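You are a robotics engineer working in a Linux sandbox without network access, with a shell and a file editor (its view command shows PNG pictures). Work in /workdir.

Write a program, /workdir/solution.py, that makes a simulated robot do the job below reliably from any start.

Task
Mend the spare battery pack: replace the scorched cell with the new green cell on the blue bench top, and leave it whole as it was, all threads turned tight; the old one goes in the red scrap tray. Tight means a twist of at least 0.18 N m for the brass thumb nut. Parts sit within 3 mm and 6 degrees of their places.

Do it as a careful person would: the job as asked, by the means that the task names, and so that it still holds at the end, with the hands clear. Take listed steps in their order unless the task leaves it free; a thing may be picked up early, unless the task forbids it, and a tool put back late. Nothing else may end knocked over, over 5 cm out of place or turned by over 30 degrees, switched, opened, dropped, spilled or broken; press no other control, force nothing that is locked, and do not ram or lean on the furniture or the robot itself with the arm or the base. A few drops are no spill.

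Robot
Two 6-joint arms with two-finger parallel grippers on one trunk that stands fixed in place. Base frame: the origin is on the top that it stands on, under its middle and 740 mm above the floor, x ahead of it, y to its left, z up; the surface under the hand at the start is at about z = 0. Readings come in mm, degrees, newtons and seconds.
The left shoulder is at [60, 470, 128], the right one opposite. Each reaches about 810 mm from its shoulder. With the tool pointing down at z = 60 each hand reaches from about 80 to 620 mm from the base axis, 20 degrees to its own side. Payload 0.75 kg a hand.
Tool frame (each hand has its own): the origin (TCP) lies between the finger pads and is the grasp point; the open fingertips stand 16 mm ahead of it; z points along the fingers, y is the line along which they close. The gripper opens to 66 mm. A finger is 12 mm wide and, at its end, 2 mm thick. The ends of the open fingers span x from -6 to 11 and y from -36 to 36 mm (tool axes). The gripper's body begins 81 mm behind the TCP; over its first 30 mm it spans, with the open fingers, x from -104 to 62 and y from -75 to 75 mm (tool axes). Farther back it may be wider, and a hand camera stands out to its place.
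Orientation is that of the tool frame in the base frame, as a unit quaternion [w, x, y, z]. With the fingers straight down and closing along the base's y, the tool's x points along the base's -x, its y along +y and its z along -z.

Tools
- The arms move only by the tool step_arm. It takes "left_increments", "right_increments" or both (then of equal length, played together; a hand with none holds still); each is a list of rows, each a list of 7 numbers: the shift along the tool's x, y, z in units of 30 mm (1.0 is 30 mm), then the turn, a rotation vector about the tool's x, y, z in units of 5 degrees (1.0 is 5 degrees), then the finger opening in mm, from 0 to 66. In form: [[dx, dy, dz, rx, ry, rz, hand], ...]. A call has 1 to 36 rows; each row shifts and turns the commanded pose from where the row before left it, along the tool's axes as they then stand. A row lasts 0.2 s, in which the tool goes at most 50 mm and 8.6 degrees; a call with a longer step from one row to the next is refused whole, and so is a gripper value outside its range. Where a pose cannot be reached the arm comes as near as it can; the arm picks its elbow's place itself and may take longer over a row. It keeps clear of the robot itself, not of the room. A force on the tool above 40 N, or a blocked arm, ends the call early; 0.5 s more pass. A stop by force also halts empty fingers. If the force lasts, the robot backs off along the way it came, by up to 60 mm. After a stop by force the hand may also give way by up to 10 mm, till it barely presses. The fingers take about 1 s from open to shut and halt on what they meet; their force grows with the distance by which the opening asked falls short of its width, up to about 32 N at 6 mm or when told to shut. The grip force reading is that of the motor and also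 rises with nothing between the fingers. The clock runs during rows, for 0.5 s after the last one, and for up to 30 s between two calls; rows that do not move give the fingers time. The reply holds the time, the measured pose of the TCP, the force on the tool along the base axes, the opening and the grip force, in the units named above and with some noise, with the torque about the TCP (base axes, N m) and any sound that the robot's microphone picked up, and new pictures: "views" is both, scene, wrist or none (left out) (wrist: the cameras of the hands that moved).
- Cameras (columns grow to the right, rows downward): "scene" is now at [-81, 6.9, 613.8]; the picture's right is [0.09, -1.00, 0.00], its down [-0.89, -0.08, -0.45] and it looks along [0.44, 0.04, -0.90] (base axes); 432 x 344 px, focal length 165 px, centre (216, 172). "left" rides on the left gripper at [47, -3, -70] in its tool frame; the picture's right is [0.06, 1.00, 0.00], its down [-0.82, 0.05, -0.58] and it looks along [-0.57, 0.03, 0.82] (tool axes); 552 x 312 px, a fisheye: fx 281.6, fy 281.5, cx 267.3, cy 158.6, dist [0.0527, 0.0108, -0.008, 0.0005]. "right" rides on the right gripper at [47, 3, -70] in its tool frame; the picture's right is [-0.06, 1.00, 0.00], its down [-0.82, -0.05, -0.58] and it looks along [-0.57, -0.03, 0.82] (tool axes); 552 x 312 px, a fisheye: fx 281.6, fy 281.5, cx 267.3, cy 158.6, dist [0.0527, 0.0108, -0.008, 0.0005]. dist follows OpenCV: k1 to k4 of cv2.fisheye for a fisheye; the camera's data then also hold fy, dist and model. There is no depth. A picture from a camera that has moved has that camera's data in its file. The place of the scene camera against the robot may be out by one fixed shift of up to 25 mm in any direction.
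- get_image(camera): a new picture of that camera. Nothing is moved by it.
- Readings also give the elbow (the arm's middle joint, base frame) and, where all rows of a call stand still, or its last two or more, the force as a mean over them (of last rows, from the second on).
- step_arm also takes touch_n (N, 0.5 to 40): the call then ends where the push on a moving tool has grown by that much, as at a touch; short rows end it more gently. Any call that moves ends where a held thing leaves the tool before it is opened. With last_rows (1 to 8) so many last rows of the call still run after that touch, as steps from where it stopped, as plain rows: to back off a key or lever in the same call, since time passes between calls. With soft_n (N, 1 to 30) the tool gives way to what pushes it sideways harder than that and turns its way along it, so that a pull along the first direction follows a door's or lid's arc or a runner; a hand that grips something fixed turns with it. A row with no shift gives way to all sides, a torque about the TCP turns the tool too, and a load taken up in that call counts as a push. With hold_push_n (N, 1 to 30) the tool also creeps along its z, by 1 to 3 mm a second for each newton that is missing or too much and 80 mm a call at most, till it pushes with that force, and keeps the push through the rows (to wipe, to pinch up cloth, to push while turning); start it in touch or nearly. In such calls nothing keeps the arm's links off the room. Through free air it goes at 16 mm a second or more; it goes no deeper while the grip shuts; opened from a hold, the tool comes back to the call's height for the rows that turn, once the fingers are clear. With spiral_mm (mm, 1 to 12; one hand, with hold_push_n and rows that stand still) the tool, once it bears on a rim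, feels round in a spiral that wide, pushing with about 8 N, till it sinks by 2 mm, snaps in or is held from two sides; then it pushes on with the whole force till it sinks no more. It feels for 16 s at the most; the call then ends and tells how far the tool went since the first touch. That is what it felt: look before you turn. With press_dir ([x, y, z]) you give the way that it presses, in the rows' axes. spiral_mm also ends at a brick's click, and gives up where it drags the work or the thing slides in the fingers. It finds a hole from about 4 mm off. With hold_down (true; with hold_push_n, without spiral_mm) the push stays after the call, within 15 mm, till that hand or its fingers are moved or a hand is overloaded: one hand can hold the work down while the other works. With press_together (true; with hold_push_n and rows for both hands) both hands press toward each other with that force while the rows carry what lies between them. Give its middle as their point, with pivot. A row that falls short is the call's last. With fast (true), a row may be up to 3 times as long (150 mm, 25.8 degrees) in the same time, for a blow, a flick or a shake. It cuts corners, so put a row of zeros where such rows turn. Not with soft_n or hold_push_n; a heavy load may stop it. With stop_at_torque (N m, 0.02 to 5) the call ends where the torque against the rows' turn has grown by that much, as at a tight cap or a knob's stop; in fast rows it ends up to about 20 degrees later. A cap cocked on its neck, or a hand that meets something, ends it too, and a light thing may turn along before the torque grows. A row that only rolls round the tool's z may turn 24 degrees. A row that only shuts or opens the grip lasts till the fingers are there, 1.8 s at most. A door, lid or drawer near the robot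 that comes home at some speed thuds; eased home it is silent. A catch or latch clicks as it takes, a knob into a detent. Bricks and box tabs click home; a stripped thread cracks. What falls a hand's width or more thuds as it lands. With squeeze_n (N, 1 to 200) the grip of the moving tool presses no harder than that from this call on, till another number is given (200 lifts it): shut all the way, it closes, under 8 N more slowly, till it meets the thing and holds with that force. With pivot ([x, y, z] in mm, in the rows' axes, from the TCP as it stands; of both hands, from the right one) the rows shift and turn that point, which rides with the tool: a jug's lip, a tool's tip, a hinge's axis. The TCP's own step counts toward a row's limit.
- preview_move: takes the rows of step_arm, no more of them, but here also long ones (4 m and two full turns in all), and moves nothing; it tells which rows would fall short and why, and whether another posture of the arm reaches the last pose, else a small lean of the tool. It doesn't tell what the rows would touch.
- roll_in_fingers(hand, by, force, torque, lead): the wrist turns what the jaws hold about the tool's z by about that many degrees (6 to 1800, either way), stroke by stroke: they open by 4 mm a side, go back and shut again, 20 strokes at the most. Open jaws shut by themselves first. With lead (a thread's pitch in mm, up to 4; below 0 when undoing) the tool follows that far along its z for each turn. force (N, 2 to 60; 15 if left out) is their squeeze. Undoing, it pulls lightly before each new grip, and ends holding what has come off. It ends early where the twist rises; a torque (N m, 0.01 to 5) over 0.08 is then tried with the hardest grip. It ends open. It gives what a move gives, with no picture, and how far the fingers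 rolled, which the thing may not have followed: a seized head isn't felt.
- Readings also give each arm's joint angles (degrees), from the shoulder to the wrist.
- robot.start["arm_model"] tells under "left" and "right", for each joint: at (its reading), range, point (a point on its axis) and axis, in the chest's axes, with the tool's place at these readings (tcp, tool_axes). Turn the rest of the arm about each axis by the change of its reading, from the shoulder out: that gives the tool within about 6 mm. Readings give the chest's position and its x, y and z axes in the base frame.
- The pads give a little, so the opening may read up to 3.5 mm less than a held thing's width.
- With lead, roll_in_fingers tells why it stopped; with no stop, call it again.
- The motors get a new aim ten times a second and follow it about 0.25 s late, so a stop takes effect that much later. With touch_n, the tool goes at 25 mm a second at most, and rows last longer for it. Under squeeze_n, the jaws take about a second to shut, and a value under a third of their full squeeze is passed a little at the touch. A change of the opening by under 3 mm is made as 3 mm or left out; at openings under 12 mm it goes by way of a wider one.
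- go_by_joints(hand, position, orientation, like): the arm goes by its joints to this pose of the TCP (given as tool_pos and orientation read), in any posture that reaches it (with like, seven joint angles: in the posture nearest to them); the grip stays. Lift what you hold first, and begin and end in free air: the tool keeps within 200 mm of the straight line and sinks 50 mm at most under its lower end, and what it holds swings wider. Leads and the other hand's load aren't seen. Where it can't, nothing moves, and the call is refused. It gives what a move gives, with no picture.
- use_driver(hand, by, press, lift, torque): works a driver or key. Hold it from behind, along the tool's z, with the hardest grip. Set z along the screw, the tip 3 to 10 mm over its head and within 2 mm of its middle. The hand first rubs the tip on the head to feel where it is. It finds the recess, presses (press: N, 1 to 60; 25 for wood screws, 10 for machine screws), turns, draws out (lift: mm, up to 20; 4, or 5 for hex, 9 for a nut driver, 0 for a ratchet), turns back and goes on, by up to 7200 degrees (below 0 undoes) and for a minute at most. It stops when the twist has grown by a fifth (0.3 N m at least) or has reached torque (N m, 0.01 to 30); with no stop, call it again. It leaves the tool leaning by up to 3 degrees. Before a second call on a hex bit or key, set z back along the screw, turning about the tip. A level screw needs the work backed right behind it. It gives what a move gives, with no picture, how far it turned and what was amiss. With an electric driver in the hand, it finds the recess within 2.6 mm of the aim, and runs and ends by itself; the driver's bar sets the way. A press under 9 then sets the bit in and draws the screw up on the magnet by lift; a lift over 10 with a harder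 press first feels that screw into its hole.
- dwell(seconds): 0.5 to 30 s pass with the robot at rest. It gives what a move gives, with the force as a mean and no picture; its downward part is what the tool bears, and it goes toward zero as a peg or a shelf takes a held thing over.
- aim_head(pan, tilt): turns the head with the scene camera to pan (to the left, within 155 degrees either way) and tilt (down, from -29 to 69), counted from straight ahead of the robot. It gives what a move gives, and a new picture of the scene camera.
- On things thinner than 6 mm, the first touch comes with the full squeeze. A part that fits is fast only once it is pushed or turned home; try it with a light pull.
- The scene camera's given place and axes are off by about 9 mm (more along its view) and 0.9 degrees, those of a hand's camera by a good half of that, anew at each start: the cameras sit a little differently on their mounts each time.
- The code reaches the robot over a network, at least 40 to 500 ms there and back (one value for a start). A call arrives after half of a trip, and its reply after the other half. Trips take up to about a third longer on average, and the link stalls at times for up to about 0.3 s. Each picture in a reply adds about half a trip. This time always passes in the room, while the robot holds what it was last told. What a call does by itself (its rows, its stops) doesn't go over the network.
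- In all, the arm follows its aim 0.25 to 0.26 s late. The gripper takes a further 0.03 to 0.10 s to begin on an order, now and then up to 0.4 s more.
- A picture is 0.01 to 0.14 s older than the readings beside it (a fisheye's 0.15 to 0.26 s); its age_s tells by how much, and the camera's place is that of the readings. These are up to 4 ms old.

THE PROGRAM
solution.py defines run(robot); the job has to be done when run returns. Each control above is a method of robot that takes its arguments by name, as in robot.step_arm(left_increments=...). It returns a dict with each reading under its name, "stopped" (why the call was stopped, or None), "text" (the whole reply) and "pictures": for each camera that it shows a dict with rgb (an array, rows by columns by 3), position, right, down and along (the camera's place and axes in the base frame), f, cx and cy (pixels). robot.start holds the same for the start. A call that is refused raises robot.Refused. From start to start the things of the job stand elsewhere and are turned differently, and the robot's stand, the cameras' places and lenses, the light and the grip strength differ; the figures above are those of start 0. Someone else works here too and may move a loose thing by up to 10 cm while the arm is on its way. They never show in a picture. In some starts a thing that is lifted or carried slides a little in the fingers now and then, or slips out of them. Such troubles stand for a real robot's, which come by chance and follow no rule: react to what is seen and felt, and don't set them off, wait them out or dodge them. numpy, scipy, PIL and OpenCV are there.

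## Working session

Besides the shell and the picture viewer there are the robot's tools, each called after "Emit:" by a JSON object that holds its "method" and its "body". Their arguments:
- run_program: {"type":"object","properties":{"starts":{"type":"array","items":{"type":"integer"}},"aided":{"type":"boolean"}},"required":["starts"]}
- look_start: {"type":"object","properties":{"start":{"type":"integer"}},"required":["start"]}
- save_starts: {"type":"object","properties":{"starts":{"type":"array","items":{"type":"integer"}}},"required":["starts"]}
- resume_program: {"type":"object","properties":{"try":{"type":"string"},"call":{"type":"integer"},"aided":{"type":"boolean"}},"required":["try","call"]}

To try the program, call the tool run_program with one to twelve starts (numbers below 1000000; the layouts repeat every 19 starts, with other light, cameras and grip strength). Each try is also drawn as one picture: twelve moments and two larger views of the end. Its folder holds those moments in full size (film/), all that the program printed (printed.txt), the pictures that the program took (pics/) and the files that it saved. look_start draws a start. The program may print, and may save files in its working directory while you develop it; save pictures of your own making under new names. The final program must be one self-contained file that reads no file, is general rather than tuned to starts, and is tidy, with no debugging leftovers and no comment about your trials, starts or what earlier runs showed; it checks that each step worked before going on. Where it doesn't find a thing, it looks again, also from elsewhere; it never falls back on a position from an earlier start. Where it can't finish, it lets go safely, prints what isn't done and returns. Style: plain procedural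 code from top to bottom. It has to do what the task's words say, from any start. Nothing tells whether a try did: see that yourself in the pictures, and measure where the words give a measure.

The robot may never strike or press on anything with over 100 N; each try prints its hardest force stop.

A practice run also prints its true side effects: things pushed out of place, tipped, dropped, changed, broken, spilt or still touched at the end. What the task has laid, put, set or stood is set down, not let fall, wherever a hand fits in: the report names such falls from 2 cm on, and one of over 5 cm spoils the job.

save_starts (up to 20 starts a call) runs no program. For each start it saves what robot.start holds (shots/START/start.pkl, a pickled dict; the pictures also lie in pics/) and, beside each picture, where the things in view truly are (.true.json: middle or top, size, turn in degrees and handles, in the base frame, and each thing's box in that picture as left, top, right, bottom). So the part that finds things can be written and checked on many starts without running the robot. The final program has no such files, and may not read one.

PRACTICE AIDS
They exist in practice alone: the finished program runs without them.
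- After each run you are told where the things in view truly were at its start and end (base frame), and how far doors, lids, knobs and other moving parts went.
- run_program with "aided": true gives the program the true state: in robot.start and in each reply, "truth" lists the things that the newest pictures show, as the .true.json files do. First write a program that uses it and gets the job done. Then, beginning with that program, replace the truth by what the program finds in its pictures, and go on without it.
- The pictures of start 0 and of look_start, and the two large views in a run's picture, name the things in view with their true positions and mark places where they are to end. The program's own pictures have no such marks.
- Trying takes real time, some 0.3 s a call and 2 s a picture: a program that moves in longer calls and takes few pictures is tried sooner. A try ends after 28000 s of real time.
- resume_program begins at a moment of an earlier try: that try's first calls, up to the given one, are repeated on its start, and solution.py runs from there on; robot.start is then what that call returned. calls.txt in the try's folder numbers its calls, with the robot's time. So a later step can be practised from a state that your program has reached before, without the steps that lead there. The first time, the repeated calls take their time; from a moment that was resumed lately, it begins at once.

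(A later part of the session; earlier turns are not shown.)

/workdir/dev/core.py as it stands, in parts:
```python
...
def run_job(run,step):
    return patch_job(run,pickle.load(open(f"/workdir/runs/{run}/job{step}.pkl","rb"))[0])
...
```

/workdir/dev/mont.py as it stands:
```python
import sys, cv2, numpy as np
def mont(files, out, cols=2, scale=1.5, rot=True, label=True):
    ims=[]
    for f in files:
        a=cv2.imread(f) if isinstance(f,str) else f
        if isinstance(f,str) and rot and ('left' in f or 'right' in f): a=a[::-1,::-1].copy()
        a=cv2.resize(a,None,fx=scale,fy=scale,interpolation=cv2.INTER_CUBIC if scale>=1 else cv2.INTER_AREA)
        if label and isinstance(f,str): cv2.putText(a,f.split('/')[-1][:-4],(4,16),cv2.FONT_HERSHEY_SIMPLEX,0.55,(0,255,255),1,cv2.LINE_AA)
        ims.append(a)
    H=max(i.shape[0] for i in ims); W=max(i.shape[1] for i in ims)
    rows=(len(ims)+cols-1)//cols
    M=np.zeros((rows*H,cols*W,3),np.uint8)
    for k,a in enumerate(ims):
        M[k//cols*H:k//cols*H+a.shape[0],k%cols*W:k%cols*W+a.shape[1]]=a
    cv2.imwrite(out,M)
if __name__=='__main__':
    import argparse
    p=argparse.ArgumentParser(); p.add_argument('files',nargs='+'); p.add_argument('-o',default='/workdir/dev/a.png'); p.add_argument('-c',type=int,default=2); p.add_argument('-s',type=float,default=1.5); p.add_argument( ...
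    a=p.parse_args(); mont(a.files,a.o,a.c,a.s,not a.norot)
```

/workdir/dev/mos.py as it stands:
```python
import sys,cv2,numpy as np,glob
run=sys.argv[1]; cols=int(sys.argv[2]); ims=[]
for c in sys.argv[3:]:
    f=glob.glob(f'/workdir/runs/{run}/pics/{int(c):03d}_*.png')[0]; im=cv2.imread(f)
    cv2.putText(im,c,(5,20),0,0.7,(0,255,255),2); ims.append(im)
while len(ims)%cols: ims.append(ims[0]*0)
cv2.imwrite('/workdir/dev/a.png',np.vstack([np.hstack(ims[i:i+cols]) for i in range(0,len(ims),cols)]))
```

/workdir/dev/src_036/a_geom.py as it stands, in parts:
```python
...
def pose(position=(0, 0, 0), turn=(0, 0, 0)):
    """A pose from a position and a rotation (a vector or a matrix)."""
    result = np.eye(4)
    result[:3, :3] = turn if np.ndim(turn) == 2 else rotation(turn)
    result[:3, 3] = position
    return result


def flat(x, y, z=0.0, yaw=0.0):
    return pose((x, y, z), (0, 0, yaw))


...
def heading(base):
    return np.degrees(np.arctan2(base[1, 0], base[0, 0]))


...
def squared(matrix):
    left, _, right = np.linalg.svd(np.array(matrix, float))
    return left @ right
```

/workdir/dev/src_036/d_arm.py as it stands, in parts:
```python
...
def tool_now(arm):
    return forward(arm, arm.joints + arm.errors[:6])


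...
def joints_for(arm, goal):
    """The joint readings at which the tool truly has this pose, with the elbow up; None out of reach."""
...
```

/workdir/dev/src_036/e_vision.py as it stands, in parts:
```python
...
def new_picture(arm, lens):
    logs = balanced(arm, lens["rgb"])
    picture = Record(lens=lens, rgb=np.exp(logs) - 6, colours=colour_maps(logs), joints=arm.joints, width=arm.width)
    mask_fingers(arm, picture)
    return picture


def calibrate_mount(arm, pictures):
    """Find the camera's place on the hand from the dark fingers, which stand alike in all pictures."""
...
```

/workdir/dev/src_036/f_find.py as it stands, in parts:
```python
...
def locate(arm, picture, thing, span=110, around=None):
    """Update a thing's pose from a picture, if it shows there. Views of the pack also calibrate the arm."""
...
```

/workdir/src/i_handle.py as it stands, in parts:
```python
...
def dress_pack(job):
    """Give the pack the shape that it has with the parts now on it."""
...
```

```bash
cd /workdir && grep -v settle runs/038_start1015/log.txt | cut -c1-210 | sed -n '1,260p'
```

```text
== 0 look round call 0 t 0.0 cpu 1
  [7] l NO pack 
  [7] l pack [149.6 165.7  -0. ] -55.2 d  0.89/0.60/428 0.46/0.53/166 0.38/0.68/61 e [ 1.52  0.09  0.02 -3.49  0.39 -0.04]
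  [9] l pack [150.8 163.1  -0. ] -54.3 d [ 1.13 -2.59 -0.   -0.02  0.02  0.92] 0.89/0.99/366t 0.87/0.99/361 0.87/0.99/360 e [ 1.65  0.22 -0.06 -3.41  0.42  0.97]
  [11] l pack [150.6 163.   -0. ] -54.3 d [-0.16 -0.09  0.   -0.01 -0.01 -0.01] 0.91/0.93/335t 0.91/0.93/334 0.91/0.93/333 e [ 1.64  0.19 -0.06 -3.37  0.43  0.96]
  [13] l pack [151.1 163.   -0. ] -54.3 d [ 0.52  0.03 -0.   -0.01 -0.03  0.06] 0.96/0.94/319t 0.96/0.94/320 0.96/0.94/319 e [ 1.69  0.18 -0.09 -3.57  0.44  1.03]
  [15] l pack [151.2 163.   -0. ] -54.3 d [ 0.07 -0.06  0.    0.   -0.01 -0.02] 0.96/0.97/344t 0.96/0.97/346 0.96/0.97/346 e [ 1.7   0.2  -0.01 -3.63  0.48  1.  ]
  [17] l pack [151.3 163.2  -0. ] -54.3 d [ 0.09  0.21  0.   -0.02 -0.01 -0.  ] 0.92/0.95/427t 0.91/0.95/426 0.91/0.95/426 e [ 1.84  0.21  0.03 -3.68  0.32  1.11]
  [19] l pack [151.2 163.3   0. ] -54.3 d [-0.13  0.13  0.02  0.01  0.02 -0.03] 0.93/1.00/315t 0.92/1.00/302 0.92/1.00/301 e [ 1.81  0.3   0.02 -3.68  0.32  1.13]
  [28] r pack [165.8 155.9   0. ] -53.5 d [14.63 -7.41 -0.    0.02 -0.02  0.79] 0.88/0.92/473 0.37/0.36/72 0.30/-0.09/56 e [-0.51 -0.68  0.19  1.46 -1.38 -1.59]
  [30] r pack [164.1 158.2  -0. ] -52.7 d [-1.74  2.29 -0.03  0.09  0.02  0.86] 0.90/0.91/373t 0.91/0.91/379 0.91/0.91/378 e [-1.13 -0.49  0.24  2.15 -1.58 -3.06]
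  [32] r pack [165.4 159.4  -0. ] -52.8 d [ 1.3   1.17  0.   -0.   -0.01 -0.1 ] 0.93/0.86/412t 0.93/0.86/412 0.93/0.86/411 e [-1.18 -0.3   0.07  2.03 -1.65 -3.01]
  [34] r pack [166.4 161.7  -0. ] -53.0 d [ 1.06  2.31 -0.02  0.06 -0.   -0.26] 0.92/0.89/504t 0.92/0.89/505 0.92/0.89/504 e [-0.91 -0.19 -0.03  2.02 -2.01 -2.8 ]
  [36] r pack [166.6 161.8  -0. ] -53.1 d [ 0.22  0.08 -0.   -0.    0.   -0.11] 0.88/0.92/403t 0.89/0.92/408 0.88/0.92/407 e [-0.85 -0.24  0.04  1.96 -2.11 -2.7 ]
  [38] r pack [166.8 162.3  -0. ] -53.2 d [ 0.14  0.59 -0.    0.02  0.   -0.05] 0.91/0.82/484t 0.90/0.83/483 0.90/0.83/481 e [-0.85 -0.16  0.05  1.93 -2.17 -2.62]
  [38] swing 1.393698269936607 [15.62 -0.97 -0.06  0.18 -0.02  1.13]
== 1 take off a nut call 38 t 110.9 cpu 41
  [42] l pack [151.4 162.5  -0. ] -54.3 d [ 0.2  -0.82 -0.02  0.06  0.03  0.02] 0.83/0.98/113 0.82/0.98/112 0.82/0.98/111 e [ 1.83  0.35 -0.01 -3.75  0.38  1.19]
  [45] l pack [151.3 162.6  -0. ] -54.3 d [-0.03  0.13 -0.01  0.   -0.    0.  ] 0.82/0.89/88t 0.82/0.89/89 0.82/0.89/89 e [ 1.82  0.38 -0.08 -3.75  0.43  1.19]
  [74] l pack [151.7 163.   -0. ] -54.4 d [ 0.34  0.42 -0.02 -0.03 -0.03 -0.06] 0.88/0.89/175t 0.88/0.89/175 0.88/0.89/175 e [ 1.82  0.42 -0.12 -3.74  0.49  1.22]
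  [74] l nut [ 98.  238.  121.6] -54.4 d [-0.18  0.01 -0.33  0.09 -0.04  0.  ] 0.72/0.88/39 0.72/0.88/39
  [76] l pack [151.5 163.2  -0. ] -54.2 d [-0.22  0.16 -0.02  0.02 -0.02  0.18] 0.94/0.92/297t 0.94/0.92/299 0.94/0.92/298 e [ 1.84  0.36 -0.11 -3.75  0.49  1.32]
  [76] l nut [ 97.7 237.9 121.6] -54.2 d [ 0.1  -0.07 -0.26 -0.06  0.05 -0.  ] 0.84/1.00/50 0.84/1.00/50
  [76] nut height 122.0 1.0337720092316598
  [79] l pack [151.7 163.4  -0. ] -54.2 d [ 0.23  0.24  0.   -0.   -0.01  0.03] 0.91/0.96/287t 0.91/0.96/288 0.91/0.96/288 e [ 1.84  0.37 -0.09 -3.75  0.5   1.34]
  [81] l pack [151.4 163.5  -0. ] -54.1 d [-0.26  0.03  0.    0.    0.02  0.02] 0.92/0.97/284t 0.93/0.97/288 0.92/0.97/287 e [ 1.8   0.37 -0.11 -3.73  0.51  1.35]
  [85] l hold nut w 24.4 [ 0.21 -0.28  0.11  0.   -0.08 -0.01] 0.85/0.98/48
  [88] l hold nut w 24.4 [-0.05 -0.1   0.03 -0.15 -0.01 -0.01] 0.80/1.00/42
  [88] spot nut [180. 660.] 29.999999999999996 59.59718695213298 28
  [94] l hold nut w 24.4 [ 0.02  0.15 -0.11 -0.26 -0.01  0.  ] 0.91/1.00/55
  [101] l nut [178.9 659.3  -1. ] 29.7 d [-0.92 -0.37  0.32 -0.04  0.12 -0.  ] 0.93/1.00/59 0.93/1.00/59 0.00/0.93/0
== 2 take off a nut call 101 t 299.5 cpu 72
  [106] l pack [151.9 163.3  -0. ] -54.3 d [ 0.44 -0.23  0.    0.    0.   -0.14] 0.89/0.96/404t 0.89/0.96/405 0.89/0.96/404 e [ 1.82  0.34 -0.13 -3.63  0.47  1.38]
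  [108] l pack [151.9 163.   -0. ] -54.3 d [-0.02 -0.28 -0.   -0.01  0.01  0.02] 0.92/0.96/350t 0.93/0.95/354 0.93/0.95/354 e [ 1.78  0.33 -0.12 -3.64  0.43  1.37]
  [137] l pack [151.4 163.   -0. ] -53.9 d [-0.49  0.    0.   -0.    0.    0.35] 0.90/0.91/305t 0.90/0.91/303 0.89/0.91/303 e [ 1.78  0.3  -0.12 -3.67  0.45  1.37]
  [137] l nut [205.5  88.6 121.4] -53.9 d [-0.17 -0.16 -0.61  0.12  0.04 -0.  ] 0.74/0.97/41 0.74/0.97/41
  [139] l pack [151.6 162.8  -0. ] -53.9 d [ 0.22 -0.17 -0.   -0.   -0.   -0.02] 0.88/0.96/175t 0.89/0.96/178 0.89/0.96/178 e [ 1.78  0.31 -0.14 -3.68  0.42  1.38]
  [139] l nut [205.9  88.2 121.9] -53.9 d [ 0.13 -0.34 -0.11 -0.23  0.07  0.  ] 0.81/1.00/47 0.81/1.00/47
  [139] nut height 121.9 1.0373536624936472
  [142] l pack [151.7 162.6  -0. ] -53.8 d [ 0.15 -0.16 -0.   -0.    0.    0.11] 0.86/1.00/107t 0.88/1.00/111 0.88/1.00/111 e [ 1.78  0.32 -0.15 -3.68  0.41  1.38]
  [144] l pack [151.8 162.6  -0. ] -53.9 d [ 0.04 -0.05 -0.   -0.    0.   -0.08] 0.89/0.99/111t 0.89/0.99/112 0.89/0.99/111 e [ 1.77  0.32 -0.15 -3.66  0.4   1.39]
  [148] l hold nut w 24.8 [ 0.08  0.03 -0.15  0.06 -0.19  0.  ] 0.93/0.98/58
  [151] l hold nut w 24.8 [-0.11  0.07  0.21  0.23  0.08  0.01] 0.88/1.00/52
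  [151] spot nut [250. 650.] 14.999999999999998 58.6184541544484 8
  [156] l hold nut w 24.8 [ 0.06 -0.04 -0.23  0.23  0.03  0.  ] 0.93/0.99/57
  [163] l nut [249.1 649.5  -0.7] 14.9 d [-0.63 -0.53  0.41 -0.03  0.16 -0.  ] 0.91/1.00/56 0.91/1.00/56 0.00/1.00/0
== 3 take off the hood call 163 t 465.0 cpu 91
  [167] l pack [151.8 163.   -0. ] -53.9 d [ 0.07  0.38 -0.    0.    0.   -0.03] 0.94/0.95/129t 0.94/0.95/129 0.94/0.95/129 e [ 1.78  0.33 -0.15 -3.66  0.4   1.37]
  [169] l pack [151.6 163.1  -0. ] -54.0 d [-0.21  0.11 -0.   -0.    0.01 -0.04] 0.94/0.91/138t 0.93/0.91/137 0.93/0.91/137 e [ 1.76  0.34 -0.12 -3.64  0.39  1.39]
  [173] l hold hood w 54.5 [-0.1   0.34 -0.01 -0.08 -0.05  0.09] 0.89/0.95/181
  [175] l hold hood w 54.5 [-0.06 -0.06  0.04  0.04  0.06 -0.03] 0.96/0.86/201
  [175] spot hood [400. 410.] 0.0 59.58707441013051 1
  [179] l hold hood w 54.5 [-0.05 -0.03  0.04 -0.   -0.02 -0.02] 0.96/0.75/202
  [186] l hood [398.6 410.4  -1.2] -0.0 d [ 0.06  0.09 -0.06 -0.03 -0.33 -0.06] 0.98/0.88/130 0.98/0.88/130 0.82/0.85/102
== 4 take off the board call 186 t 513.0 cpu 97
  [189] l pack [151.6 163.1  -0. ] -54.0 d [-0.05 -0.03  0.    0.    0.   -0.05] 0.81/0.97/359t 0.81/0.96/359 0.81/0.96/359 e [ 1.76  0.32 -0.14 -3.66  0.41  1.39]
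  [191] l pack [151.7 162.9  -0. ] -54.0 d [ 0.16 -0.15 -0.   -0.   -0.01  0.01] 0.78/0.85/346t 0.80/0.85/356 0.80/0.85/356 e [ 1.77  0.31 -0.12 -3.66  0.41  1.39]
  [195] l hold board w 22.8 [ 0.26 -0.36 -0.45  0.23  0.    0.07] 0.79/0.86/144
  [197] l hold board w 22.8 [ 0.04  0.02 -0.13  0.01  0.08  0.04] 0.84/0.91/155
  [197] spot board [250. 280.] -59.99999999999999 65.32951693851176 0
  [201] l hold board w 22.8 [-0.03 -0.03  0.05 -0.   -0.03 -0.  ] 0.82/0.91/154
  [208] l board [249.7 280.5   0.8] -60.1 d [ 0.01 -0.01  0.5   0.02  0.08 -0.01] 0.93/0.96/176 0.93/0.96/176 0.93/0.96/176
== 5 take off the spacer call 208 t 553.0 cpu 105
  [213] l pack [151.5 163.1  -0. ] -54.0 d [-0.21  0.17  0.   -0.   -0.   -0.  ] 0.91/0.99/335t 0.91/0.99/334 0.91/0.99/334 e [ 1.77  0.31 -0.13 -3.67  0.43  1.39]
  [215] l pack [151.4 163.1  -0. ] -54.1 d [-0.12  0.08  0.   -0.    0.   -0.08] 0.91/0.99/333t 0.91/0.99/333 0.91/0.99/332 e [ 1.76  0.34 -0.13 -3.64  0.45  1.4 ]
  [219] l hold spacer w 43.6 [ 0.2   0.47  0.33 -0.12 -0.05 -0.04] 0.91/1.00/320
  [221] l hold spacer w 43.6 [ 0.14 -0.01  0.04 -0.05 -0.11 -0.01] 0.92/0.94/318
  [221] spot spacer [-50. 200.] -90.00000000000001 67.9817717283741 0
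  [225] l hold spacer w 43.6 [-0.03  0.02 -0.01 -0.19  0.01 -0.02] 0.91/0.95/318
  [232] l spacer [-49.5 199.8  -0.6] -90.0 d [-0.19 -0.19 -0.06  0.21  0.03 -0.05] 0.98/1.00/223 0.98/1.00/223 0.98/1.00/223
== 6 find the scorched cell and the tray call 232 t 596.1 cpu 114
  [235] l pack [151.4 163.1  -0. ] -54.0 d [-0.01  0.    0.    0.    0.    0.07] 0.92/0.93/514t 0.92/0.93/515 0.92/0.93/514 e [ 1.76  0.35 -0.13 -3.64  0.47  1.4 ]
  [235] slots {'red': array([22.,  0.,  0.,  0.]), 'dark': array([ 0.,  0., 30.,  0.]), 'seen': array([21., 30., 30., 30.])}
  [238] r scrap tray [ 244.6 -201.3   -2.5] 1.6 d  0.89/1.00/152 0.53/0.68/69 0.56/0.40/62
  [240] r scrap tray [ 246.2 -201.3   -2.3] 1.9 d [ 2.41  0.95  2.95  0.23 -0.34  0.28] 0.67/0.99/110 0.67/0.99/110 0.68/0.99/109
== 7 scrap the old cell call 240 t 615.2 cpu 117
  [245] l pack [151.3 163.5  -0. ] -54.0 d [-0.06  0.32  0.    0.01 -0.    0.06] 0.89/0.99/316t 0.90/0.99/319 0.90/0.99/318 e [ 1.78  0.33 -0.16 -3.62  0.52  1.47]
  [247] l pack [151.3 163.6  -0. ] -54.0 d [-0.05  0.12  0.    0.   -0.   -0.01] 0.86/1.00/266t 0.85/1.00/264 0.85/1.00/261 e [ 1.78  0.34 -0.16 -3.6   0.55  1.48]
  [251] l hold old cell w 31.0 [ 0.19 -0.16  0.11  0.08  0.17 -0.  ] 0.75/0.49/74
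  [253] l hold old cell w 31.0 [-0.24  0.09 -0.24 -0.17 -0.41 -0.  ] 0.92/0.50/110
  [258] l hold old cell w 31.0 [-0.06 -0.13  0.    0.25 -0.09  0.01] 0.94/0.55/117
  [260] r old cell [202.5  13.7 168.7] 90.4 d [ 2.34  6.79 -4.53  0.2  -0.68  0.68] 0.79/0.57/70 0.76/0.58/64 0.66/0.77/49
  [262] r old cell [204.6   9.1 173.8] 90.2 d [ 0.41 -4.93  4.63 -0.33 -0.24  0.23] 0.70/0.37/57 0.69/0.37/54 0.57/0.37/36
  [268] r hold old cell w 30.4 [-0.86  0.04  0.2   0.    0.09  0.18] 0.89/0.21/118
  [272] r hold old cell w 30.4 [-0.05 -0.17  0.21  0.01 -0.1  -0.07] 0.89/0.80/121
  [272] r scrap tray [ 244.2 -200.8   -1.9] 1.6 d [-1.62  1.36  2.43 -0.1  -0.32 -0.23] 0.89/1.00/61 0.89/1.00/64 0.79/0.86/44
  [274] r hold old cell w 30.4 [ 0.11 -0.2  -0.44  0.01  0.2   0.01] 0.83/0.42/105
  [282] r scrap tray [ 244.5 -200.4   -2.3] 1.7 d [0.82 0.56 0.42 0.43 0.12 0.03] 0.88/0.90/100 0.85/0.94/95 0.47/0.57/26
  [282] patch 1864
== 8 fit the new cell call 282 t 708.4 cpu 144
  [285] r new cell [168.  -75.5  21.3] -179.6 d  0.75/0.81/99 0.74/0.81/85 0.53/0.69/50
  [287] r new cell [167.9 -77.4  22.4] -162.4 d [ 0.65 -1.62  2.08 -0.01  0.31  0.87] 0.82/0.73/129 0.82/0.73/129 0.62/0.64/71
  [291] r new cell [167.1 -77.5  22. ] -67.0 d [-0.39  0.18 -0.75  0.02 -0.53  0.08] 0.73/0.80/96 0.70/0.86/89 0.34/0.50/20
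  [293] r new cell [166.5 -76.6  22.5] -79.5 d [-0.46  0.86  0.5  -0.    0.03 -0.02] 0.77/0.90/112 0.39/1.00/27 0.18/0.63/7
  [297] r hold new cell w 31.0 [-0.4  -0.56  0.2   0.06 -0.39 -0.33] 0.76/0.97/159
  [299] r hold new cell w 31.0 [-0.45 -0.05  0.69 -0.   -0.39 -0.21] 0.79/0.96/181
  [303] r hold new cell w 31.0 [ 0.14 -0.07  0.    0.01  0.08  0.05] 0.76/0.80/163
  [305] l new cell [203.   -4.3 165.6] 89.9 d [ 1.63 -9.13 -7.34  1.    0.79 -0.81] 0.77/0.81/92 0.76/0.83/87 0.75/0.80/87
  [307] l new cell [200.9  -1.2 169.3] 89.6 d [ 0.16  3.69  4.56  0.16 -0.01  0.  ] 0.68/0.80/78 0.68/0.79/75 0.45/0.65/29
  [313] l hold new cell w 31.0 [ 0.02  0.02 -2.24  0.2  -0.82  0.  ] 0.56/0.56/62 0.55/0.57/60 0.52/0.62/58
  [316] l hold new cell w 31.0 [-0.05 -0.47 -0.03  0.36 -0.04  0.  ] 0.53/0.67/55 0.55/0.74/60 0.56/0.69/60
  [316] l pack [151.1 163.5  -0. ] -54.0 d [-0.19 -0.14  0.    0.   -0.    0.  ] 0.92/0.77/49t 0.11/0.86/6 0.15/0.66/4 e [ 1.77  0.36 -0.14 -3.61  0.55  1.47]
  [318] l hold new cell w 31.0 [ 0.21 -0.17 -0.68 -0.54 -0.02 -0.04] 0.58/0.68/64 0.54/0.66/57 0.50/0.63/50
  [318] l pack [151.  163.4  -0. ] -53.9 d [-0.08 -0.1  -0.    0.   -0.    0.03] 0.87/0.66/278t 0.87/0.66/280 0.87/0.66/280 e [ 1.77  0.36 -0.13 -3.61  0.52  1.47]
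  [320] l hold new cell w 31.0 [ 0.01  0.11  0.16 -0.22  0.08 -0.01] 0.58/0.68/66 0.58/0.66/66 0.57/0.68/64
  [327] l hold new cell w 31.0 [ 0.04  0.06  0.26 -0.1   0.15 -0.  ] 0.58/0.64/65 0.60/0.69/69 0.58/0.64/66
  [332] l hold new cell w 31.0 [ 2.06 -0.07 -2.95  0.27 -0.42  0.01] 0.63/0.62/73 0.62/0.62/71 0.57/0.66/64
  [332] lag [-0.16 -0.84  4.82]
  [332] blocked 0
  [334] l hold new cell w 31.0 [-0.02  0.05 -0.34 -0.06 -0.13 -0.  ] 0.64/0.67/80 0.65/0.70/80 0.64/0.70/79
  [336] l hold new cell w 31.0 [-0.    0.02 -0.04 -0.05 -0.03 -0.  ] 0.61/0.67/74 0.64/0.70/78 0.64/0.70/78
  [336] l pack [151.1 163.4  -0. ] -54.0 d [ 0.08  0.07 -0.   -0.   -0.   -0.04] 0.97/0.82/51t 0.42/1.00/24 0.26/0.72/13 e [ 1.77  0.36 -0.13 -3.61  0.52  1.48]
  [338] l hold new cell w 31.0 [-0.02 -0.11  0.01  0.09 -0.01  0.  ] 0.60/0.66/70 0.61/0.69/72 0.60/0.66/71
  [338] l pack [151.1 163.4  -0. ] -53.9 d [ 0.02 -0.01 -0.    0.   -0.    0.07] 0.88/0.66/275t 0.88/0.66/277 0.88/0.66/276 e [ 1.77  0.36 -0.12 -3.62  0.5   1.47]
  [340] l hold new cell w 31.0 [ 0.02  0.11  0.04 -0.07  0.03  0.  ] 0.62/0.66/75 0.65/0.70/82 0.65/0.70/82
  [347] l hold new cell w 31.0 [ 1.24 -0.47  0.12  0.47  1.25  0.  ] 0.67/0.61/85 0.61/0.60/74 0.66/0.61/84
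  [352] l hold new cell w 31.0 [ 3.24 -1.33 -2.52  1.26  2.48 -0.02] 0.75/0.79/101 0.71/0.72/95 0.70/0.72/92
  [352] lag [0.17 0.42 2.26]
  [352] blocked 1
  [354] l hold new cell w 31.0 [ 0.17 -0.05  1.13  0.09  0.41  0.01] 0.89/0.84/153 0.93/0.82/171 0.93/0.82/171
  [356] l hold new cell w 31.0 [-0.02  0.03  0.58 -0.05  0.15  0.01] 0.92/0.81/168
  [356] l pack [151.  163.4  -0. ] -54.0 d [-0.07 -0.03  0.   -0.    0.   -0.06] 0.98/1.00/44t 0.73/0.89/36 0.27/0.91/9 e [ 1.77  0.36 -0.12 -3.62  0.5   1.47]
  [358] l hold new cell w 31.0 [-0.13 -0.04  0.16 -0.01 -0.07 -0.  ] 0.90/0.78/161
  [358] l pack [150.9 163.6  -0. ] -54.0 d [-0.12  0.22 -0.   -0.   -0.    0.01] 0.86/0.71/230t 0.87/0.71/234 0.86/0.71/230 e [ 1.77  0.36 -0.12 -3.61  0.51  1.44]
  [360] l hold new cell w 31.0 [ 0.1   0.08 -0.08 -0.05  0.08  0.01] 0.92/0.82/167
  [367] l hold new cell w 31.0 [ 0.13  0.01 -0.03 -0.04  0.12  0.  ] 0.87/0.78/151
  [373] l hold new cell w 31.0 [ 0.83  0.14 -0.35 -0.15  0.9   0.03] 0.81/0.79/129
  [373] lag [-0.29  0.75 -0.36]
  [375] l hold new cell w 31.0 [ 0.41  0.04 -0.17 -0.05  0.43  0.01] 0.76/0.67/113
  [375] lag [-0.41  0.82 -0.1 ]
  [378] l pack [151.3 163.2  -0. ] -54.0 d [ 0.38 -0.41 -0.   -0.   -0.   -0.01] 0.94/0.97/301t 0.94/0.97/303 0.94/0.97/303 e [ 1.77  0.32 -0.14 -3.6   0.51  1.45]
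  [378] l new cell [163.1 146.8  13.4] -54.0 d [ 0.06 -0.27 -0.54  0.27  0.24 -0.02] 0.90/0.84/118
  [378] sits new cell [ 0.04 -0.23 -0.6 ]
== 9 put back the spacer call 378 t 883.9 cpu 190
== 10 put back the board call 378 t 883.9 cpu 190
== 11 put back the hood call 378 t 883.9 cpu 190
== 12 screw on a nut call 378 t 883.9 cpu 190
== 13 screw on a nut call 378 t 883.9 cpu 190
```

```bash
cd /workdir && cat > dev/replay.py <<'EOF'
exec(open('/workdir/dev/core.py').read())
run='037_start1015'
job=run_job('038_start1015',0)
def load(n):
    f=glob.glob(f'/workdir/runs/{run}/pics/{n:03d}_*.json'); f=[x for x in f if 'true' not in x][0][:-5]
    arm=job.left if 'left' in f else job.right
    lens=json.load(open(f+'.json')); lens['rgb']=cv2.imread(f+'.png')[...,::-1]
    cam=pose(lens['position'],squared([lens['right'],lens['down'],lens['along']]).T)
    e=arm.errors; arm.errors=np.zeros(12); arm.joints=joints_for(arm,cam@inv(arm.mount)); arm.errors=e
    return arm,new_picture(arm,lens)
def show(n,arm,fit):
    print(n,arm.name[0],fit and '%.2f/%.2f/%d%s'%(fit.share,fit.colour,fit.support,'t'*fit.tracked),pack.pose[:3,3],round(heading(pack.pose),1),arm.errors[:6],'tool',tool_now(arm)[:3,3].round())
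pack=job.pack
for arm,ns in ((job.left,(3,6,8,12,15,18,21,24,27)),(job.right,(31,34,36,39,42,44,47,49,52))):
    arm.width=66; pics=[load(n)[1] for n in ns[:3]]; calibrate_mount(arm,pics)
    if pack.pose is None: any(locate(arm,p,pack,320,flat(190,130)) for p in pics)
    agreed=pack.pose
    for n in ns[3:]: show(n,arm,locate(arm,load(n)[1],pack))
pack.pose,pack.watcher=agreed,None
for n in (57,60,63,66,100,102,106,108,137,139,171,174,177,179,198,200,204,206,208,226,228,232,234,250,252,256,258):
    job.left.width=56 if n not in (100,102,171,174,198,200,226,228,250,252) else 38
    if n==100: job.nuts[0].spot=job.nuts[0].seat; dress_pack(job)
    if n==137: job.nuts[0].spot=None; dress_pack(job)
    if n in (171,177,198,204,226,232,250,256): job.nuts[1].spot=job.nuts[1].seat; dress_pack(job)
    arm,p=load(n); show(n,arm,locate(arm,p,pack))
EOF
python3 dev/replay.py; python3 dev/mos.py 037_start1015 4 57 60 63 66 137 139 171 174 177 179 198 200 204 206 208 226
```

```text
12 l 0.90/0.98/398t [151.62 161.86  -0.01] -55.0 [ 1.55  0.26 -0.04 -3.59  0.16  0.36] tool [132. 224. 284.]
15 l 0.93/0.93/349t [151.32 161.75  -0.  ] -54.5 [ 1.69  0.04  0.07 -3.56  0.25  0.97] tool [ 78. 153. 257.]
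18 l 0.93/0.95/357t [151.39 161.73  -0.01] -54.6 [ 1.73  0.1   0.   -3.63  0.29  0.93] tool [ 26. 217. 235.]
21 l 0.85/0.84/394t [151.81 162.21   0.  ] -54.4 [ 1.83  0.1   0.03 -3.74  0.24  1.14] tool [215. 270. 279.]
24 l 0.91/0.93/334t [152.05 162.42   0.01] -54.3 [ 1.82  0.24 -0.1  -3.73  0.29  1.14] tool [184. 184. 247.]
27 l 0.89/0.98/285t [152.03 162.54   0.02] -54.2 [ 1.73  0.2  -0.02 -3.74  0.31  1.16] tool [125. 193. 222.]
39 r 0.90/0.90/480 [166.04 155.23   0.01] -53.5 [-0.62 -0.69  0.17  1.56 -1.22 -1.65] tool [164. -48. 294.]
42 r 0.88/0.92/381t [164.49 157.55  -0.02] -52.6 [-1.2  -0.51  0.24  2.17 -1.4  -3.11] tool [181. -50. 252.]
44 r 0.94/0.87/417t [165.27 158.33  -0.01] -52.7 [-1.27 -0.36  0.11  2.14 -1.42 -3.13] tool [205. -56. 233.]
47 r 0.89/0.81/482t [166.81 161.37  -0.04] -53.1 [-0.91 -0.18 -0.09  2.08 -1.85 -2.76] tool [ 149. -107.  277.]
49 r 0.89/0.87/454t [166.74 161.3   -0.04] -53.1 [-0.94 -0.29 -0.01  2.13 -1.94 -2.83] tool [174. -71. 245.]
52 r 0.90/0.83/492t [167.09 162.27  -0.04] -53.2 [-0.95 -0.12 -0.04  2.07 -2.04 -2.73] tool [181. -53. 222.]
57 l 0.86/1.00/91 [151.63 162.21   0.  ] -54.0 [ 1.7   0.24 -0.03 -3.73  0.35  1.17] tool [ 84. 252. 207.]
60 l 0.83/0.96/116t [151.62 162.27  -0.  ] -54.1 [ 1.68  0.26 -0.06 -3.7   0.38  1.17] tool [ 96. 231. 205.]
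63 l 0.83/0.88/109t [151.58 162.35   0.01] -54.1 [ 1.67  0.28 -0.08 -3.68  0.4   1.15] tool [ 95. 234. 157.]
66 l 0.84/0.90/106t [151.56 162.32   0.01] -54.1 [ 1.67  0.29 -0.08 -3.69  0.4   1.15] tool [ 96. 236. 158.]
100 l 0.88/0.94/175t [152.1  162.45   0.01] -54.2 [ 1.67  0.29 -0.09 -3.68  0.42  1.17] tool [108. 238. 167.]
102 l 0.92/0.94/290t [151.58 162.73  -0.01] -54.2 [ 1.72  0.24 -0.06 -3.71  0.42  1.21] tool [ 87. 237. 178.]
106 l 0.89/0.95/283t [151.64 162.84  -0.  ] -54.2 [ 1.73  0.23 -0.04 -3.69  0.45  1.23] tool [ 99. 234. 211.]
108 l 0.91/0.97/264t [151.65 162.94   0.  ] -54.2 [ 1.73  0.23 -0.07 -3.7   0.45  1.23] tool [ 97. 232. 166.]
137 l 0.92/0.97/367t [151.85 162.65   0.01] -54.2 [ 1.75  0.24 -0.11 -3.69  0.36  1.25] tool [203.  82. 162.]
139 l 0.92/0.97/360t [151.9  162.75   0.01] -54.2 [ 1.75  0.24 -0.11 -3.7   0.36  1.26] tool [205.  86. 160.]
171 l 0.90/0.91/299t [152.26 162.66   0.01] -54.2 [ 1.75  0.24 -0.1  -3.69  0.38  1.26] tool [215.  91. 170.]
174 l 0.92/0.97/186t [152.24 162.88   0.01] -54.2 [ 1.75  0.24 -0.08 -3.69  0.37  1.25] tool [197.  86. 178.]
177 l 0.91/0.95/416t [152.3  162.75   0.01] -54.4 [ 1.75  0.24 -0.08 -3.66  0.37  1.24] tool [205.  87. 211.]
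179 l 0.93/0.96/365t [152.26 162.73   0.01] -54.4 [ 1.76  0.23 -0.1  -3.66  0.36  1.24] tool [204.  86. 163.]
198 l 0.87/0.91/290t [151.97 162.45   0.01] -54.2 [ 1.75  0.23 -0.1  -3.66  0.38  1.24] tool [215.  91. 175.]
200 l 0.93/0.97/190t [152.09 162.51   0.01] -54.2 [ 1.75  0.24 -0.1  -3.66  0.37  1.23] tool [195.  87. 173.]
204 l 0.89/0.95/385t [151.53 162.15   0.01] -53.8 [ 1.76  0.22 -0.11 -3.7   0.38  1.24] tool [204.  87. 207.]
206 l 0.90/0.96/346t [151.77 162.39   0.02] -53.9 [ 1.71  0.24 -0.16 -3.7   0.39  1.25] tool [203.  85. 164.]
208 l 0.92/0.95/359t [151.97 162.43   0.02] -54.0 [ 1.72  0.25 -0.15 -3.7   0.38  1.26] tool [206.  87. 163.]
226 l 0.89/0.92/294t [152.44 162.51   0.02] -54.2 [ 1.71  0.25 -0.15 -3.68  0.39  1.27] tool [215.  91. 175.]
228 l 0.90/0.95/182t [152.5  162.57   0.02] -54.2 [ 1.71  0.26 -0.14 -3.68  0.39  1.26] tool [196.  89. 174.]
232 l 0.86/0.95/417t [152.08 162.32   0.02] -54.0 [ 1.71  0.25 -0.15 -3.7   0.41  1.26] tool [203.  86. 212.]
234 l 0.94/0.97/370t [152.08 162.44   0.03] -54.1 [ 1.7   0.26 -0.2  -3.68  0.41  1.28] tool [203.  85. 165.]
250 l 0.91/0.91/299t [152.78 162.39   0.03] -54.4 [ 1.69  0.27 -0.19 -3.66  0.43  1.29] tool [215.  90. 173.]
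252 l 0.87/0.95/171t [152.57 162.68   0.04] -54.4 [ 1.73  0.29 -0.18 -3.67  0.45  1.27] tool [196.  89. 174.]
256 l 0.86/0.98/106t [152.35 163.01   0.03] -54.5 [ 1.73  0.29 -0.17 -3.64  0.44  1.28] tool [207.  84. 210.]
258 l 0.90/0.98/113t [152.18 163.01   0.04] -54.5 [ 1.71  0.3  -0.19 -3.63  0.45  1.28] tool [206.  84. 164.]
```

View /workdir/dev/a.png

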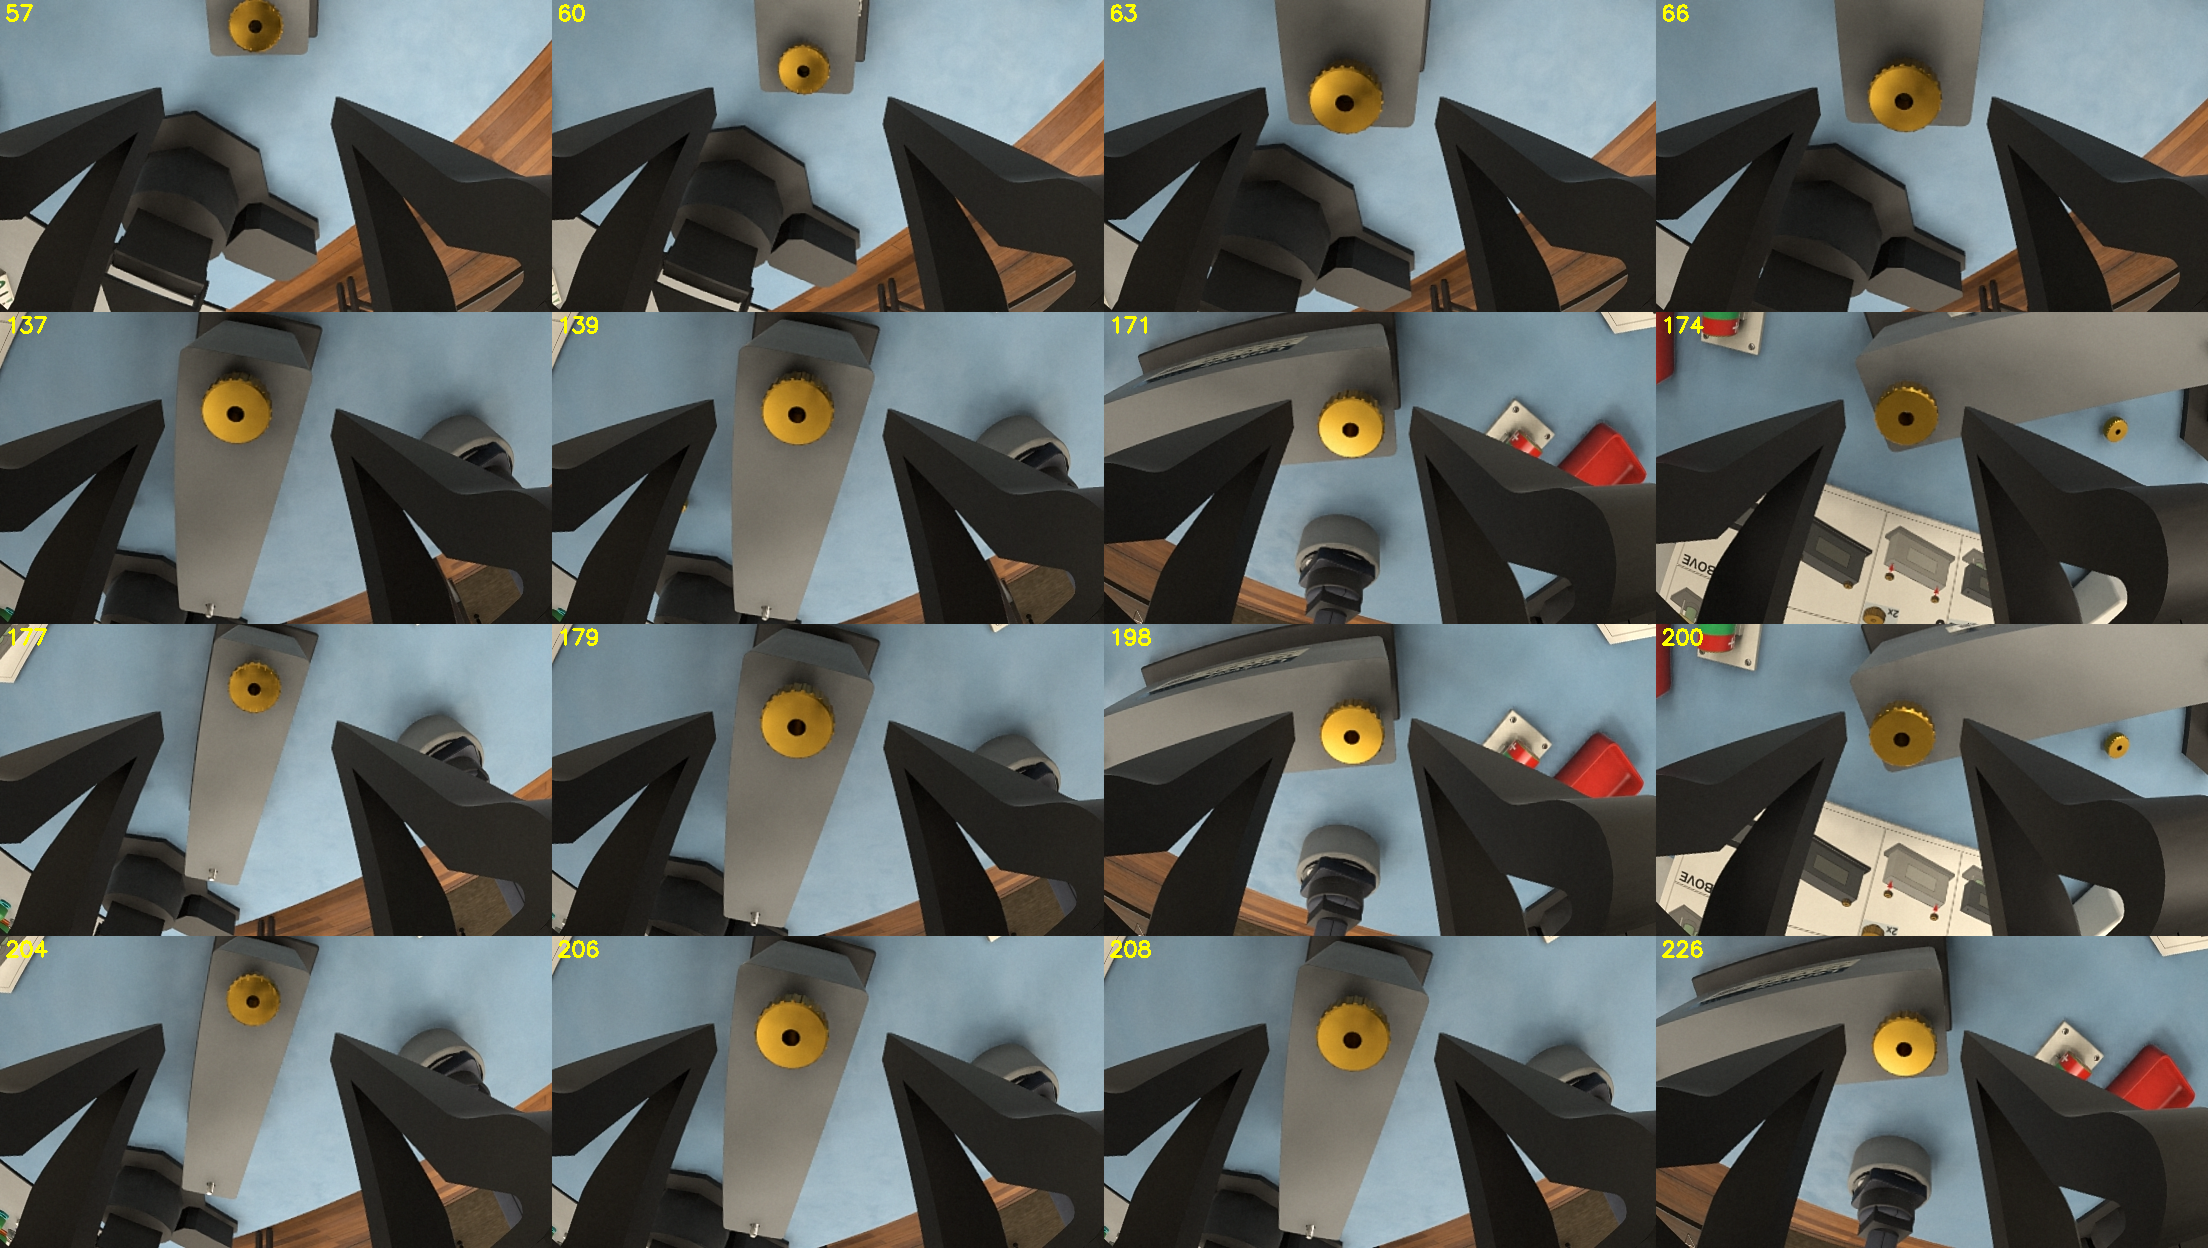

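```bash
cd /workdir && python3 - <<'EOF'
import glob,json,numpy as np
def L(run): 
    return [(f.split('/')[-1][:-5],json.load(open(f))) for f in sorted(glob.glob(f'runs/{run}/pics/*.json')) if 'true' not in f]
a,b=L('037_start1015'),L('038_start1015')
for (n,x),(m,y) in list(zip(a,b))[:26]: print(n,m,x['position'],y['position'],np.round(np.subtract(x['position'],y['position']),1))
EOF
paste <(sed -n 1,46p runs/037_start1015/calls.txt) <(sed -n 1,46p runs/038_start1015/calls.txt)
```

```text
000_left 000_left [243.9, 337.8, 398.0] [243.9, 337.8, 398.0] [0. 0. 0.]
000_right 000_right [254.1, -467.1, 395.8] [254.1, -467.1, 395.8] [0. 0. 0.]
000_scene 000_scene [-160.1, 91.6, 1001.9] [-160.1, 91.6, 1001.9] [0. 0. 0.]
003_left 003_left [235.6, 346.8, 378.5] [235.6, 346.8, 378.5] [0. 0. 0.]
006_left 006_left [250.8, 297.9, 380.0] [251.6, 297.1, 380.1] [-0.8  0.8 -0.1]
008_left 008_left [255.2, 293.4, 378.1] [255.2, 293.9, 378.2] [ 0.  -0.5 -0.1]
012_left 012_left [118.6, 268.5, 355.7] [125.5, 264.2, 358.3] [-6.9  4.3 -2.6]
015_left 015_left [86.7, 164.4, 336.0] [92.4, 158.0, 333.1] [-5.7  6.4  2.9]
018_left 018_left [-12.1, 264.5, 293.3] [-5.8, 258.0, 292.6] [-6.3  6.5  0.7]
021_left 021_left [215.0, 310.1, 356.4] [225.8, 317.2, 352.9] [-10.8  -7.1   3.5]
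024_left 024_left [180.8, 167.7, 337.4] [205.7, 167.6, 340.2] [-24.9   0.1  -2.8]
027_left 027_left [90.2, 211.1, 300.7] [115.0, 204.0, 301.1] [-24.8   7.1  -0.4]
031_right 031_right [238.9, -346.8, 378.6] [238.0, -347.2, 378.5] [0.9 0.4 0.1]
034_right 034_right [251.5, -298.1, 377.6] [251.1, -297.6, 378.0] [ 0.4 -0.5 -0.4]
036_right 036_right [255.2, -292.9, 378.2] [255.5, -293.2, 377.9] [-0.3  0.3  0.3]
039_right 039_right [155.8, -116.2, 338.5] [151.4, -110.8, 339.1] [ 4.4 -5.4 -0.6]
042_right 043_right [149.4, -89.2, 316.0] [153.5, -86.9, 314.7] [-4.1 -2.3  1.3]
044_right 046_right [185.8, -124.3, 279.0] [187.6, -122.6, 278.7] [-1.8 -1.7  0.3]
047_right 049_right [148.6, -183.5, 317.8] [149.2, -151.3, 320.4] [ -0.6 -32.2  -2.6]
049_right 052_right [200.0, -130.8, 296.6] [185.6, -114.1, 299.9] [ 14.4 -16.7  -3.3]
052_right 055_right [188.1, -129.3, 261.4] [169.5, -120.6, 262.2] [18.6 -8.7 -0.8]
057_left 061_left [107.4, 212.2, 277.2] [127.6, 203.3, 280.7] [-20.2   8.9  -3.5]
060_left 065_left [121.5, 192.0, 274.8] [127.0, 201.0, 227.9] [-5.5 -9.  46.9]
063_left 102_left [121.7, 194.4, 226.2] [151.6, 255.7, 236.0] [-29.9 -61.3  -9.8]
066_left 105_left [124.3, 197.1, 227.6] [40.0, 228.4, 250.1] [ 84.3 -31.3 -22.5]
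100_left 108_left [150.3, 251.2, 236.8] [89.1, 281.6, 281.0] [ 61.2 -30.4 -44.2]
1 1.3 s step_arm	1 1.3 s step_arm
2 2.4 s step_arm	2 2.4 s step_arm
3 3.2 s step_arm	3 3.2 s step_arm
4 7.2 s step_arm	4 7.1 s step_arm
5 8.1 s step_arm	5 8.0 s step_arm
6 11.5 s step_arm	6 11.5 s step_arm
7 12.4 s step_arm	7 12.4 s step_arm
8 19.2 s step_arm	8 19.0 s step_arm
9 20.1 s step_arm	9 19.9 s step_arm
10 53.5 s step_arm	10 26.4 s step_arm
11 54.4 s step_arm	11 27.3 s step_arm
12 87.7 s step_arm	12 33.1 s step_arm
13 88.6 s step_arm	13 34.0 s step_arm
14 93.9 s step_arm	14 40.4 s step_arm
15 94.8 s step_arm	15 41.3 s step_arm
16 100.3 s step_arm	16 47.5 s step_arm
17 101.2 s step_arm	17 48.4 s step_arm
18 106.4 s step_arm	18 54.1 s step_arm
19 107.2 s step_arm	19 55.0 s step_arm
20 114.1 s step_arm	20 61.3 s step_arm
21 115.4 s step_arm	21 62.6 s step_arm
22 116.2 s step_arm	22 63.5 s step_arm
23 120.1 s step_arm	23 67.4 s step_arm
24 121.1 s step_arm	24 68.5 s step_arm
25 124.6 s step_arm	25 72.0 s step_arm
26 125.5 s step_arm	26 72.9 s step_arm
27 130.0 s step_arm	27 77.4 s step_arm
28 130.9 s step_arm	28 78.2 s step_arm
29 164.2 s step_arm	29 84.3 s step_arm
30 165.2 s step_arm	30 85.2 s step_arm
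31 171.5 s step_arm	31 90.6 s step_arm
32 172.3 s step_arm	32 91.5 s step_arm
33 178.1 s step_arm	33 97.2 s step_arm
34 179.0 s step_arm	34 98.0 s step_arm
35 184.7 s step_arm	35 103.6 s step_arm
36 185.5 s step_arm	36 104.4 s step_arm
37 190.6 s step_arm	37 110.0 s step_arm
38 191.4 s step_arm	38 110.9 s step_arm
39 199.9 s step_arm	39 119.3 s step_arm
40 201.0 s step_arm	40 120.4 s step_arm
41 208.8 s step_arm	41 128.1 s step_arm
42 209.7 s step_arm	42 129.0 s step_arm
43 213.4 s step_arm	43 134.1 s step_arm
44 214.3 s step_arm	44 135.0 s go_by_joints
45 219.3 s step_arm	45 136.0 s step_arm
46 220.2 s go_by_joints	46 139.9 s go_by_joints
```

```bash
cd /workdir && cat > dev/replay2.py <<'EOF'
exec(open('/workdir/dev/core.py').read())
run='037_start1015'
def log_fits(arm,picture,thing,fits,fit): print('     ',len(fits),' '.join('%.2f/%.2f/%d'%(f.share,f.colour,f.support) for f in sorted(fits,key=lambda f:-f.merit)[:4]), fit and (fit.pose[:3,3],round(heading(fit.pose),1),fit.state[:6]))
rng=np.random.default_rng(1)
for trial in range(6):
    job=run_job('038_start1015',0); arm=job.left; pack=job.pack
    def load(n):
        f=f'/workdir/runs/{run}/pics/{n:03d}_left'
        lens=json.load(open(f+'.json')); lens['rgb']=cv2.imread(f+'.png')[...,::-1]
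        cam=pose(lens['position'],squared([lens['right'],lens['down'],lens['along']]).T)
        e=arm.errors; arm.errors=np.zeros(12); arm.joints=joints_for(arm,cam@inv(arm.mount))+rng.normal(0,0.03,6); arm.errors=e
        arm.width=66+rng.normal(0,0.1)
        return new_picture(arm,lens)
    pics=[load(n) for n in (3,6,8)]; calibrate_mount(arm,pics); print(trial,arm.errors[6:])
    any(locate(arm,p,pack,320,flat(190,130)) for p in pics)
EOF
python3 dev/replay2.py; python3 dev/mos.py 037_start1015 3 3 6 8 12 15 39
```

```text
0 [ 7.09  3.01  6.8  -0.33  0.14 -0.16]
      0  None
      4 0.47/0.53/169 0.46/0.53/166 0.39/0.69/66 0.37/0.59/61 None
      4 0.87/0.59/399 0.39/0.78/43 0.31/0.42/42 0.30/-0.07/56 (array([148.45, 163.4 ,  -0.01]), np.float64(-57.2), array([ 1.14,  0.43, -0.13, -3.41, -0.11, -2.1 ]))
1 [ 7.09  3.01  6.78 -0.33  0.14 -0.16]
      0  None
      4 0.57/0.58/165 0.39/0.69/66 0.36/0.59/59 0.31/0.11/48 (array([152.99, 158.16,   0.  ]), np.float64(-58.3), array([ 0.91,  0.15,  0.05, -2.38, -0.86, -1.23]))
2 [ 7.15  3.02  6.67 -0.34  0.12 -0.18]
      0  None
      4 0.47/0.53/168 0.47/0.53/167 0.40/0.69/67 0.37/0.58/61 None
      4 0.86/0.59/397 0.35/0.56/54 0.39/0.78/43 0.32/-0.07/61 (array([148.46, 163.19,  -0.01]), np.float64(-57.2), array([ 1.14,  0.47, -0.08, -3.41, -0.19, -2.12]))
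3 [ 7.13  3.01  6.7  -0.34  0.12 -0.17]
      0  None
      4 0.47/0.53/170 0.47/0.53/170 0.38/0.67/62 0.37/0.58/63 None
      4 0.87/0.59/399 0.38/0.78/42 0.31/0.43/42 0.32/-0.07/62 (array([148.48, 163.35,  -0.01]), np.float64(-57.2), array([ 1.14,  0.46, -0.1 , -3.42, -0.18, -2.1 ]))
4 [ 7.15  3.03  6.63 -0.34  0.11 -0.18]
      0  None
      4 0.48/0.53/176 0.46/0.53/167 0.39/0.69/64 0.36/0.59/60 None
      4 0.87/0.59/400 0.39/0.78/44 0.29/0.47/39 0.32/-0.07/60 (array([148.61, 163.33,  -0.01]), np.float64(-57.2), array([ 1.15,  0.46, -0.09, -3.44, -0.19, -2.17]))
5 [ 7.14  3.02  6.72 -0.33  0.12 -0.17]
      0  None
      4 0.47/0.53/169 0.47/0.53/167 0.37/0.59/61 0.35/0.52/51 None
      4 0.87/0.59/402 0.30/0.43/40 0.34/0.71/28 0.29/-0.07/54 (array([148.46, 163.15,  -0.01]), np.float64(-57.2), array([ 1.14,  0.44, -0.11, -3.33, -0.17, -2.15]))
```

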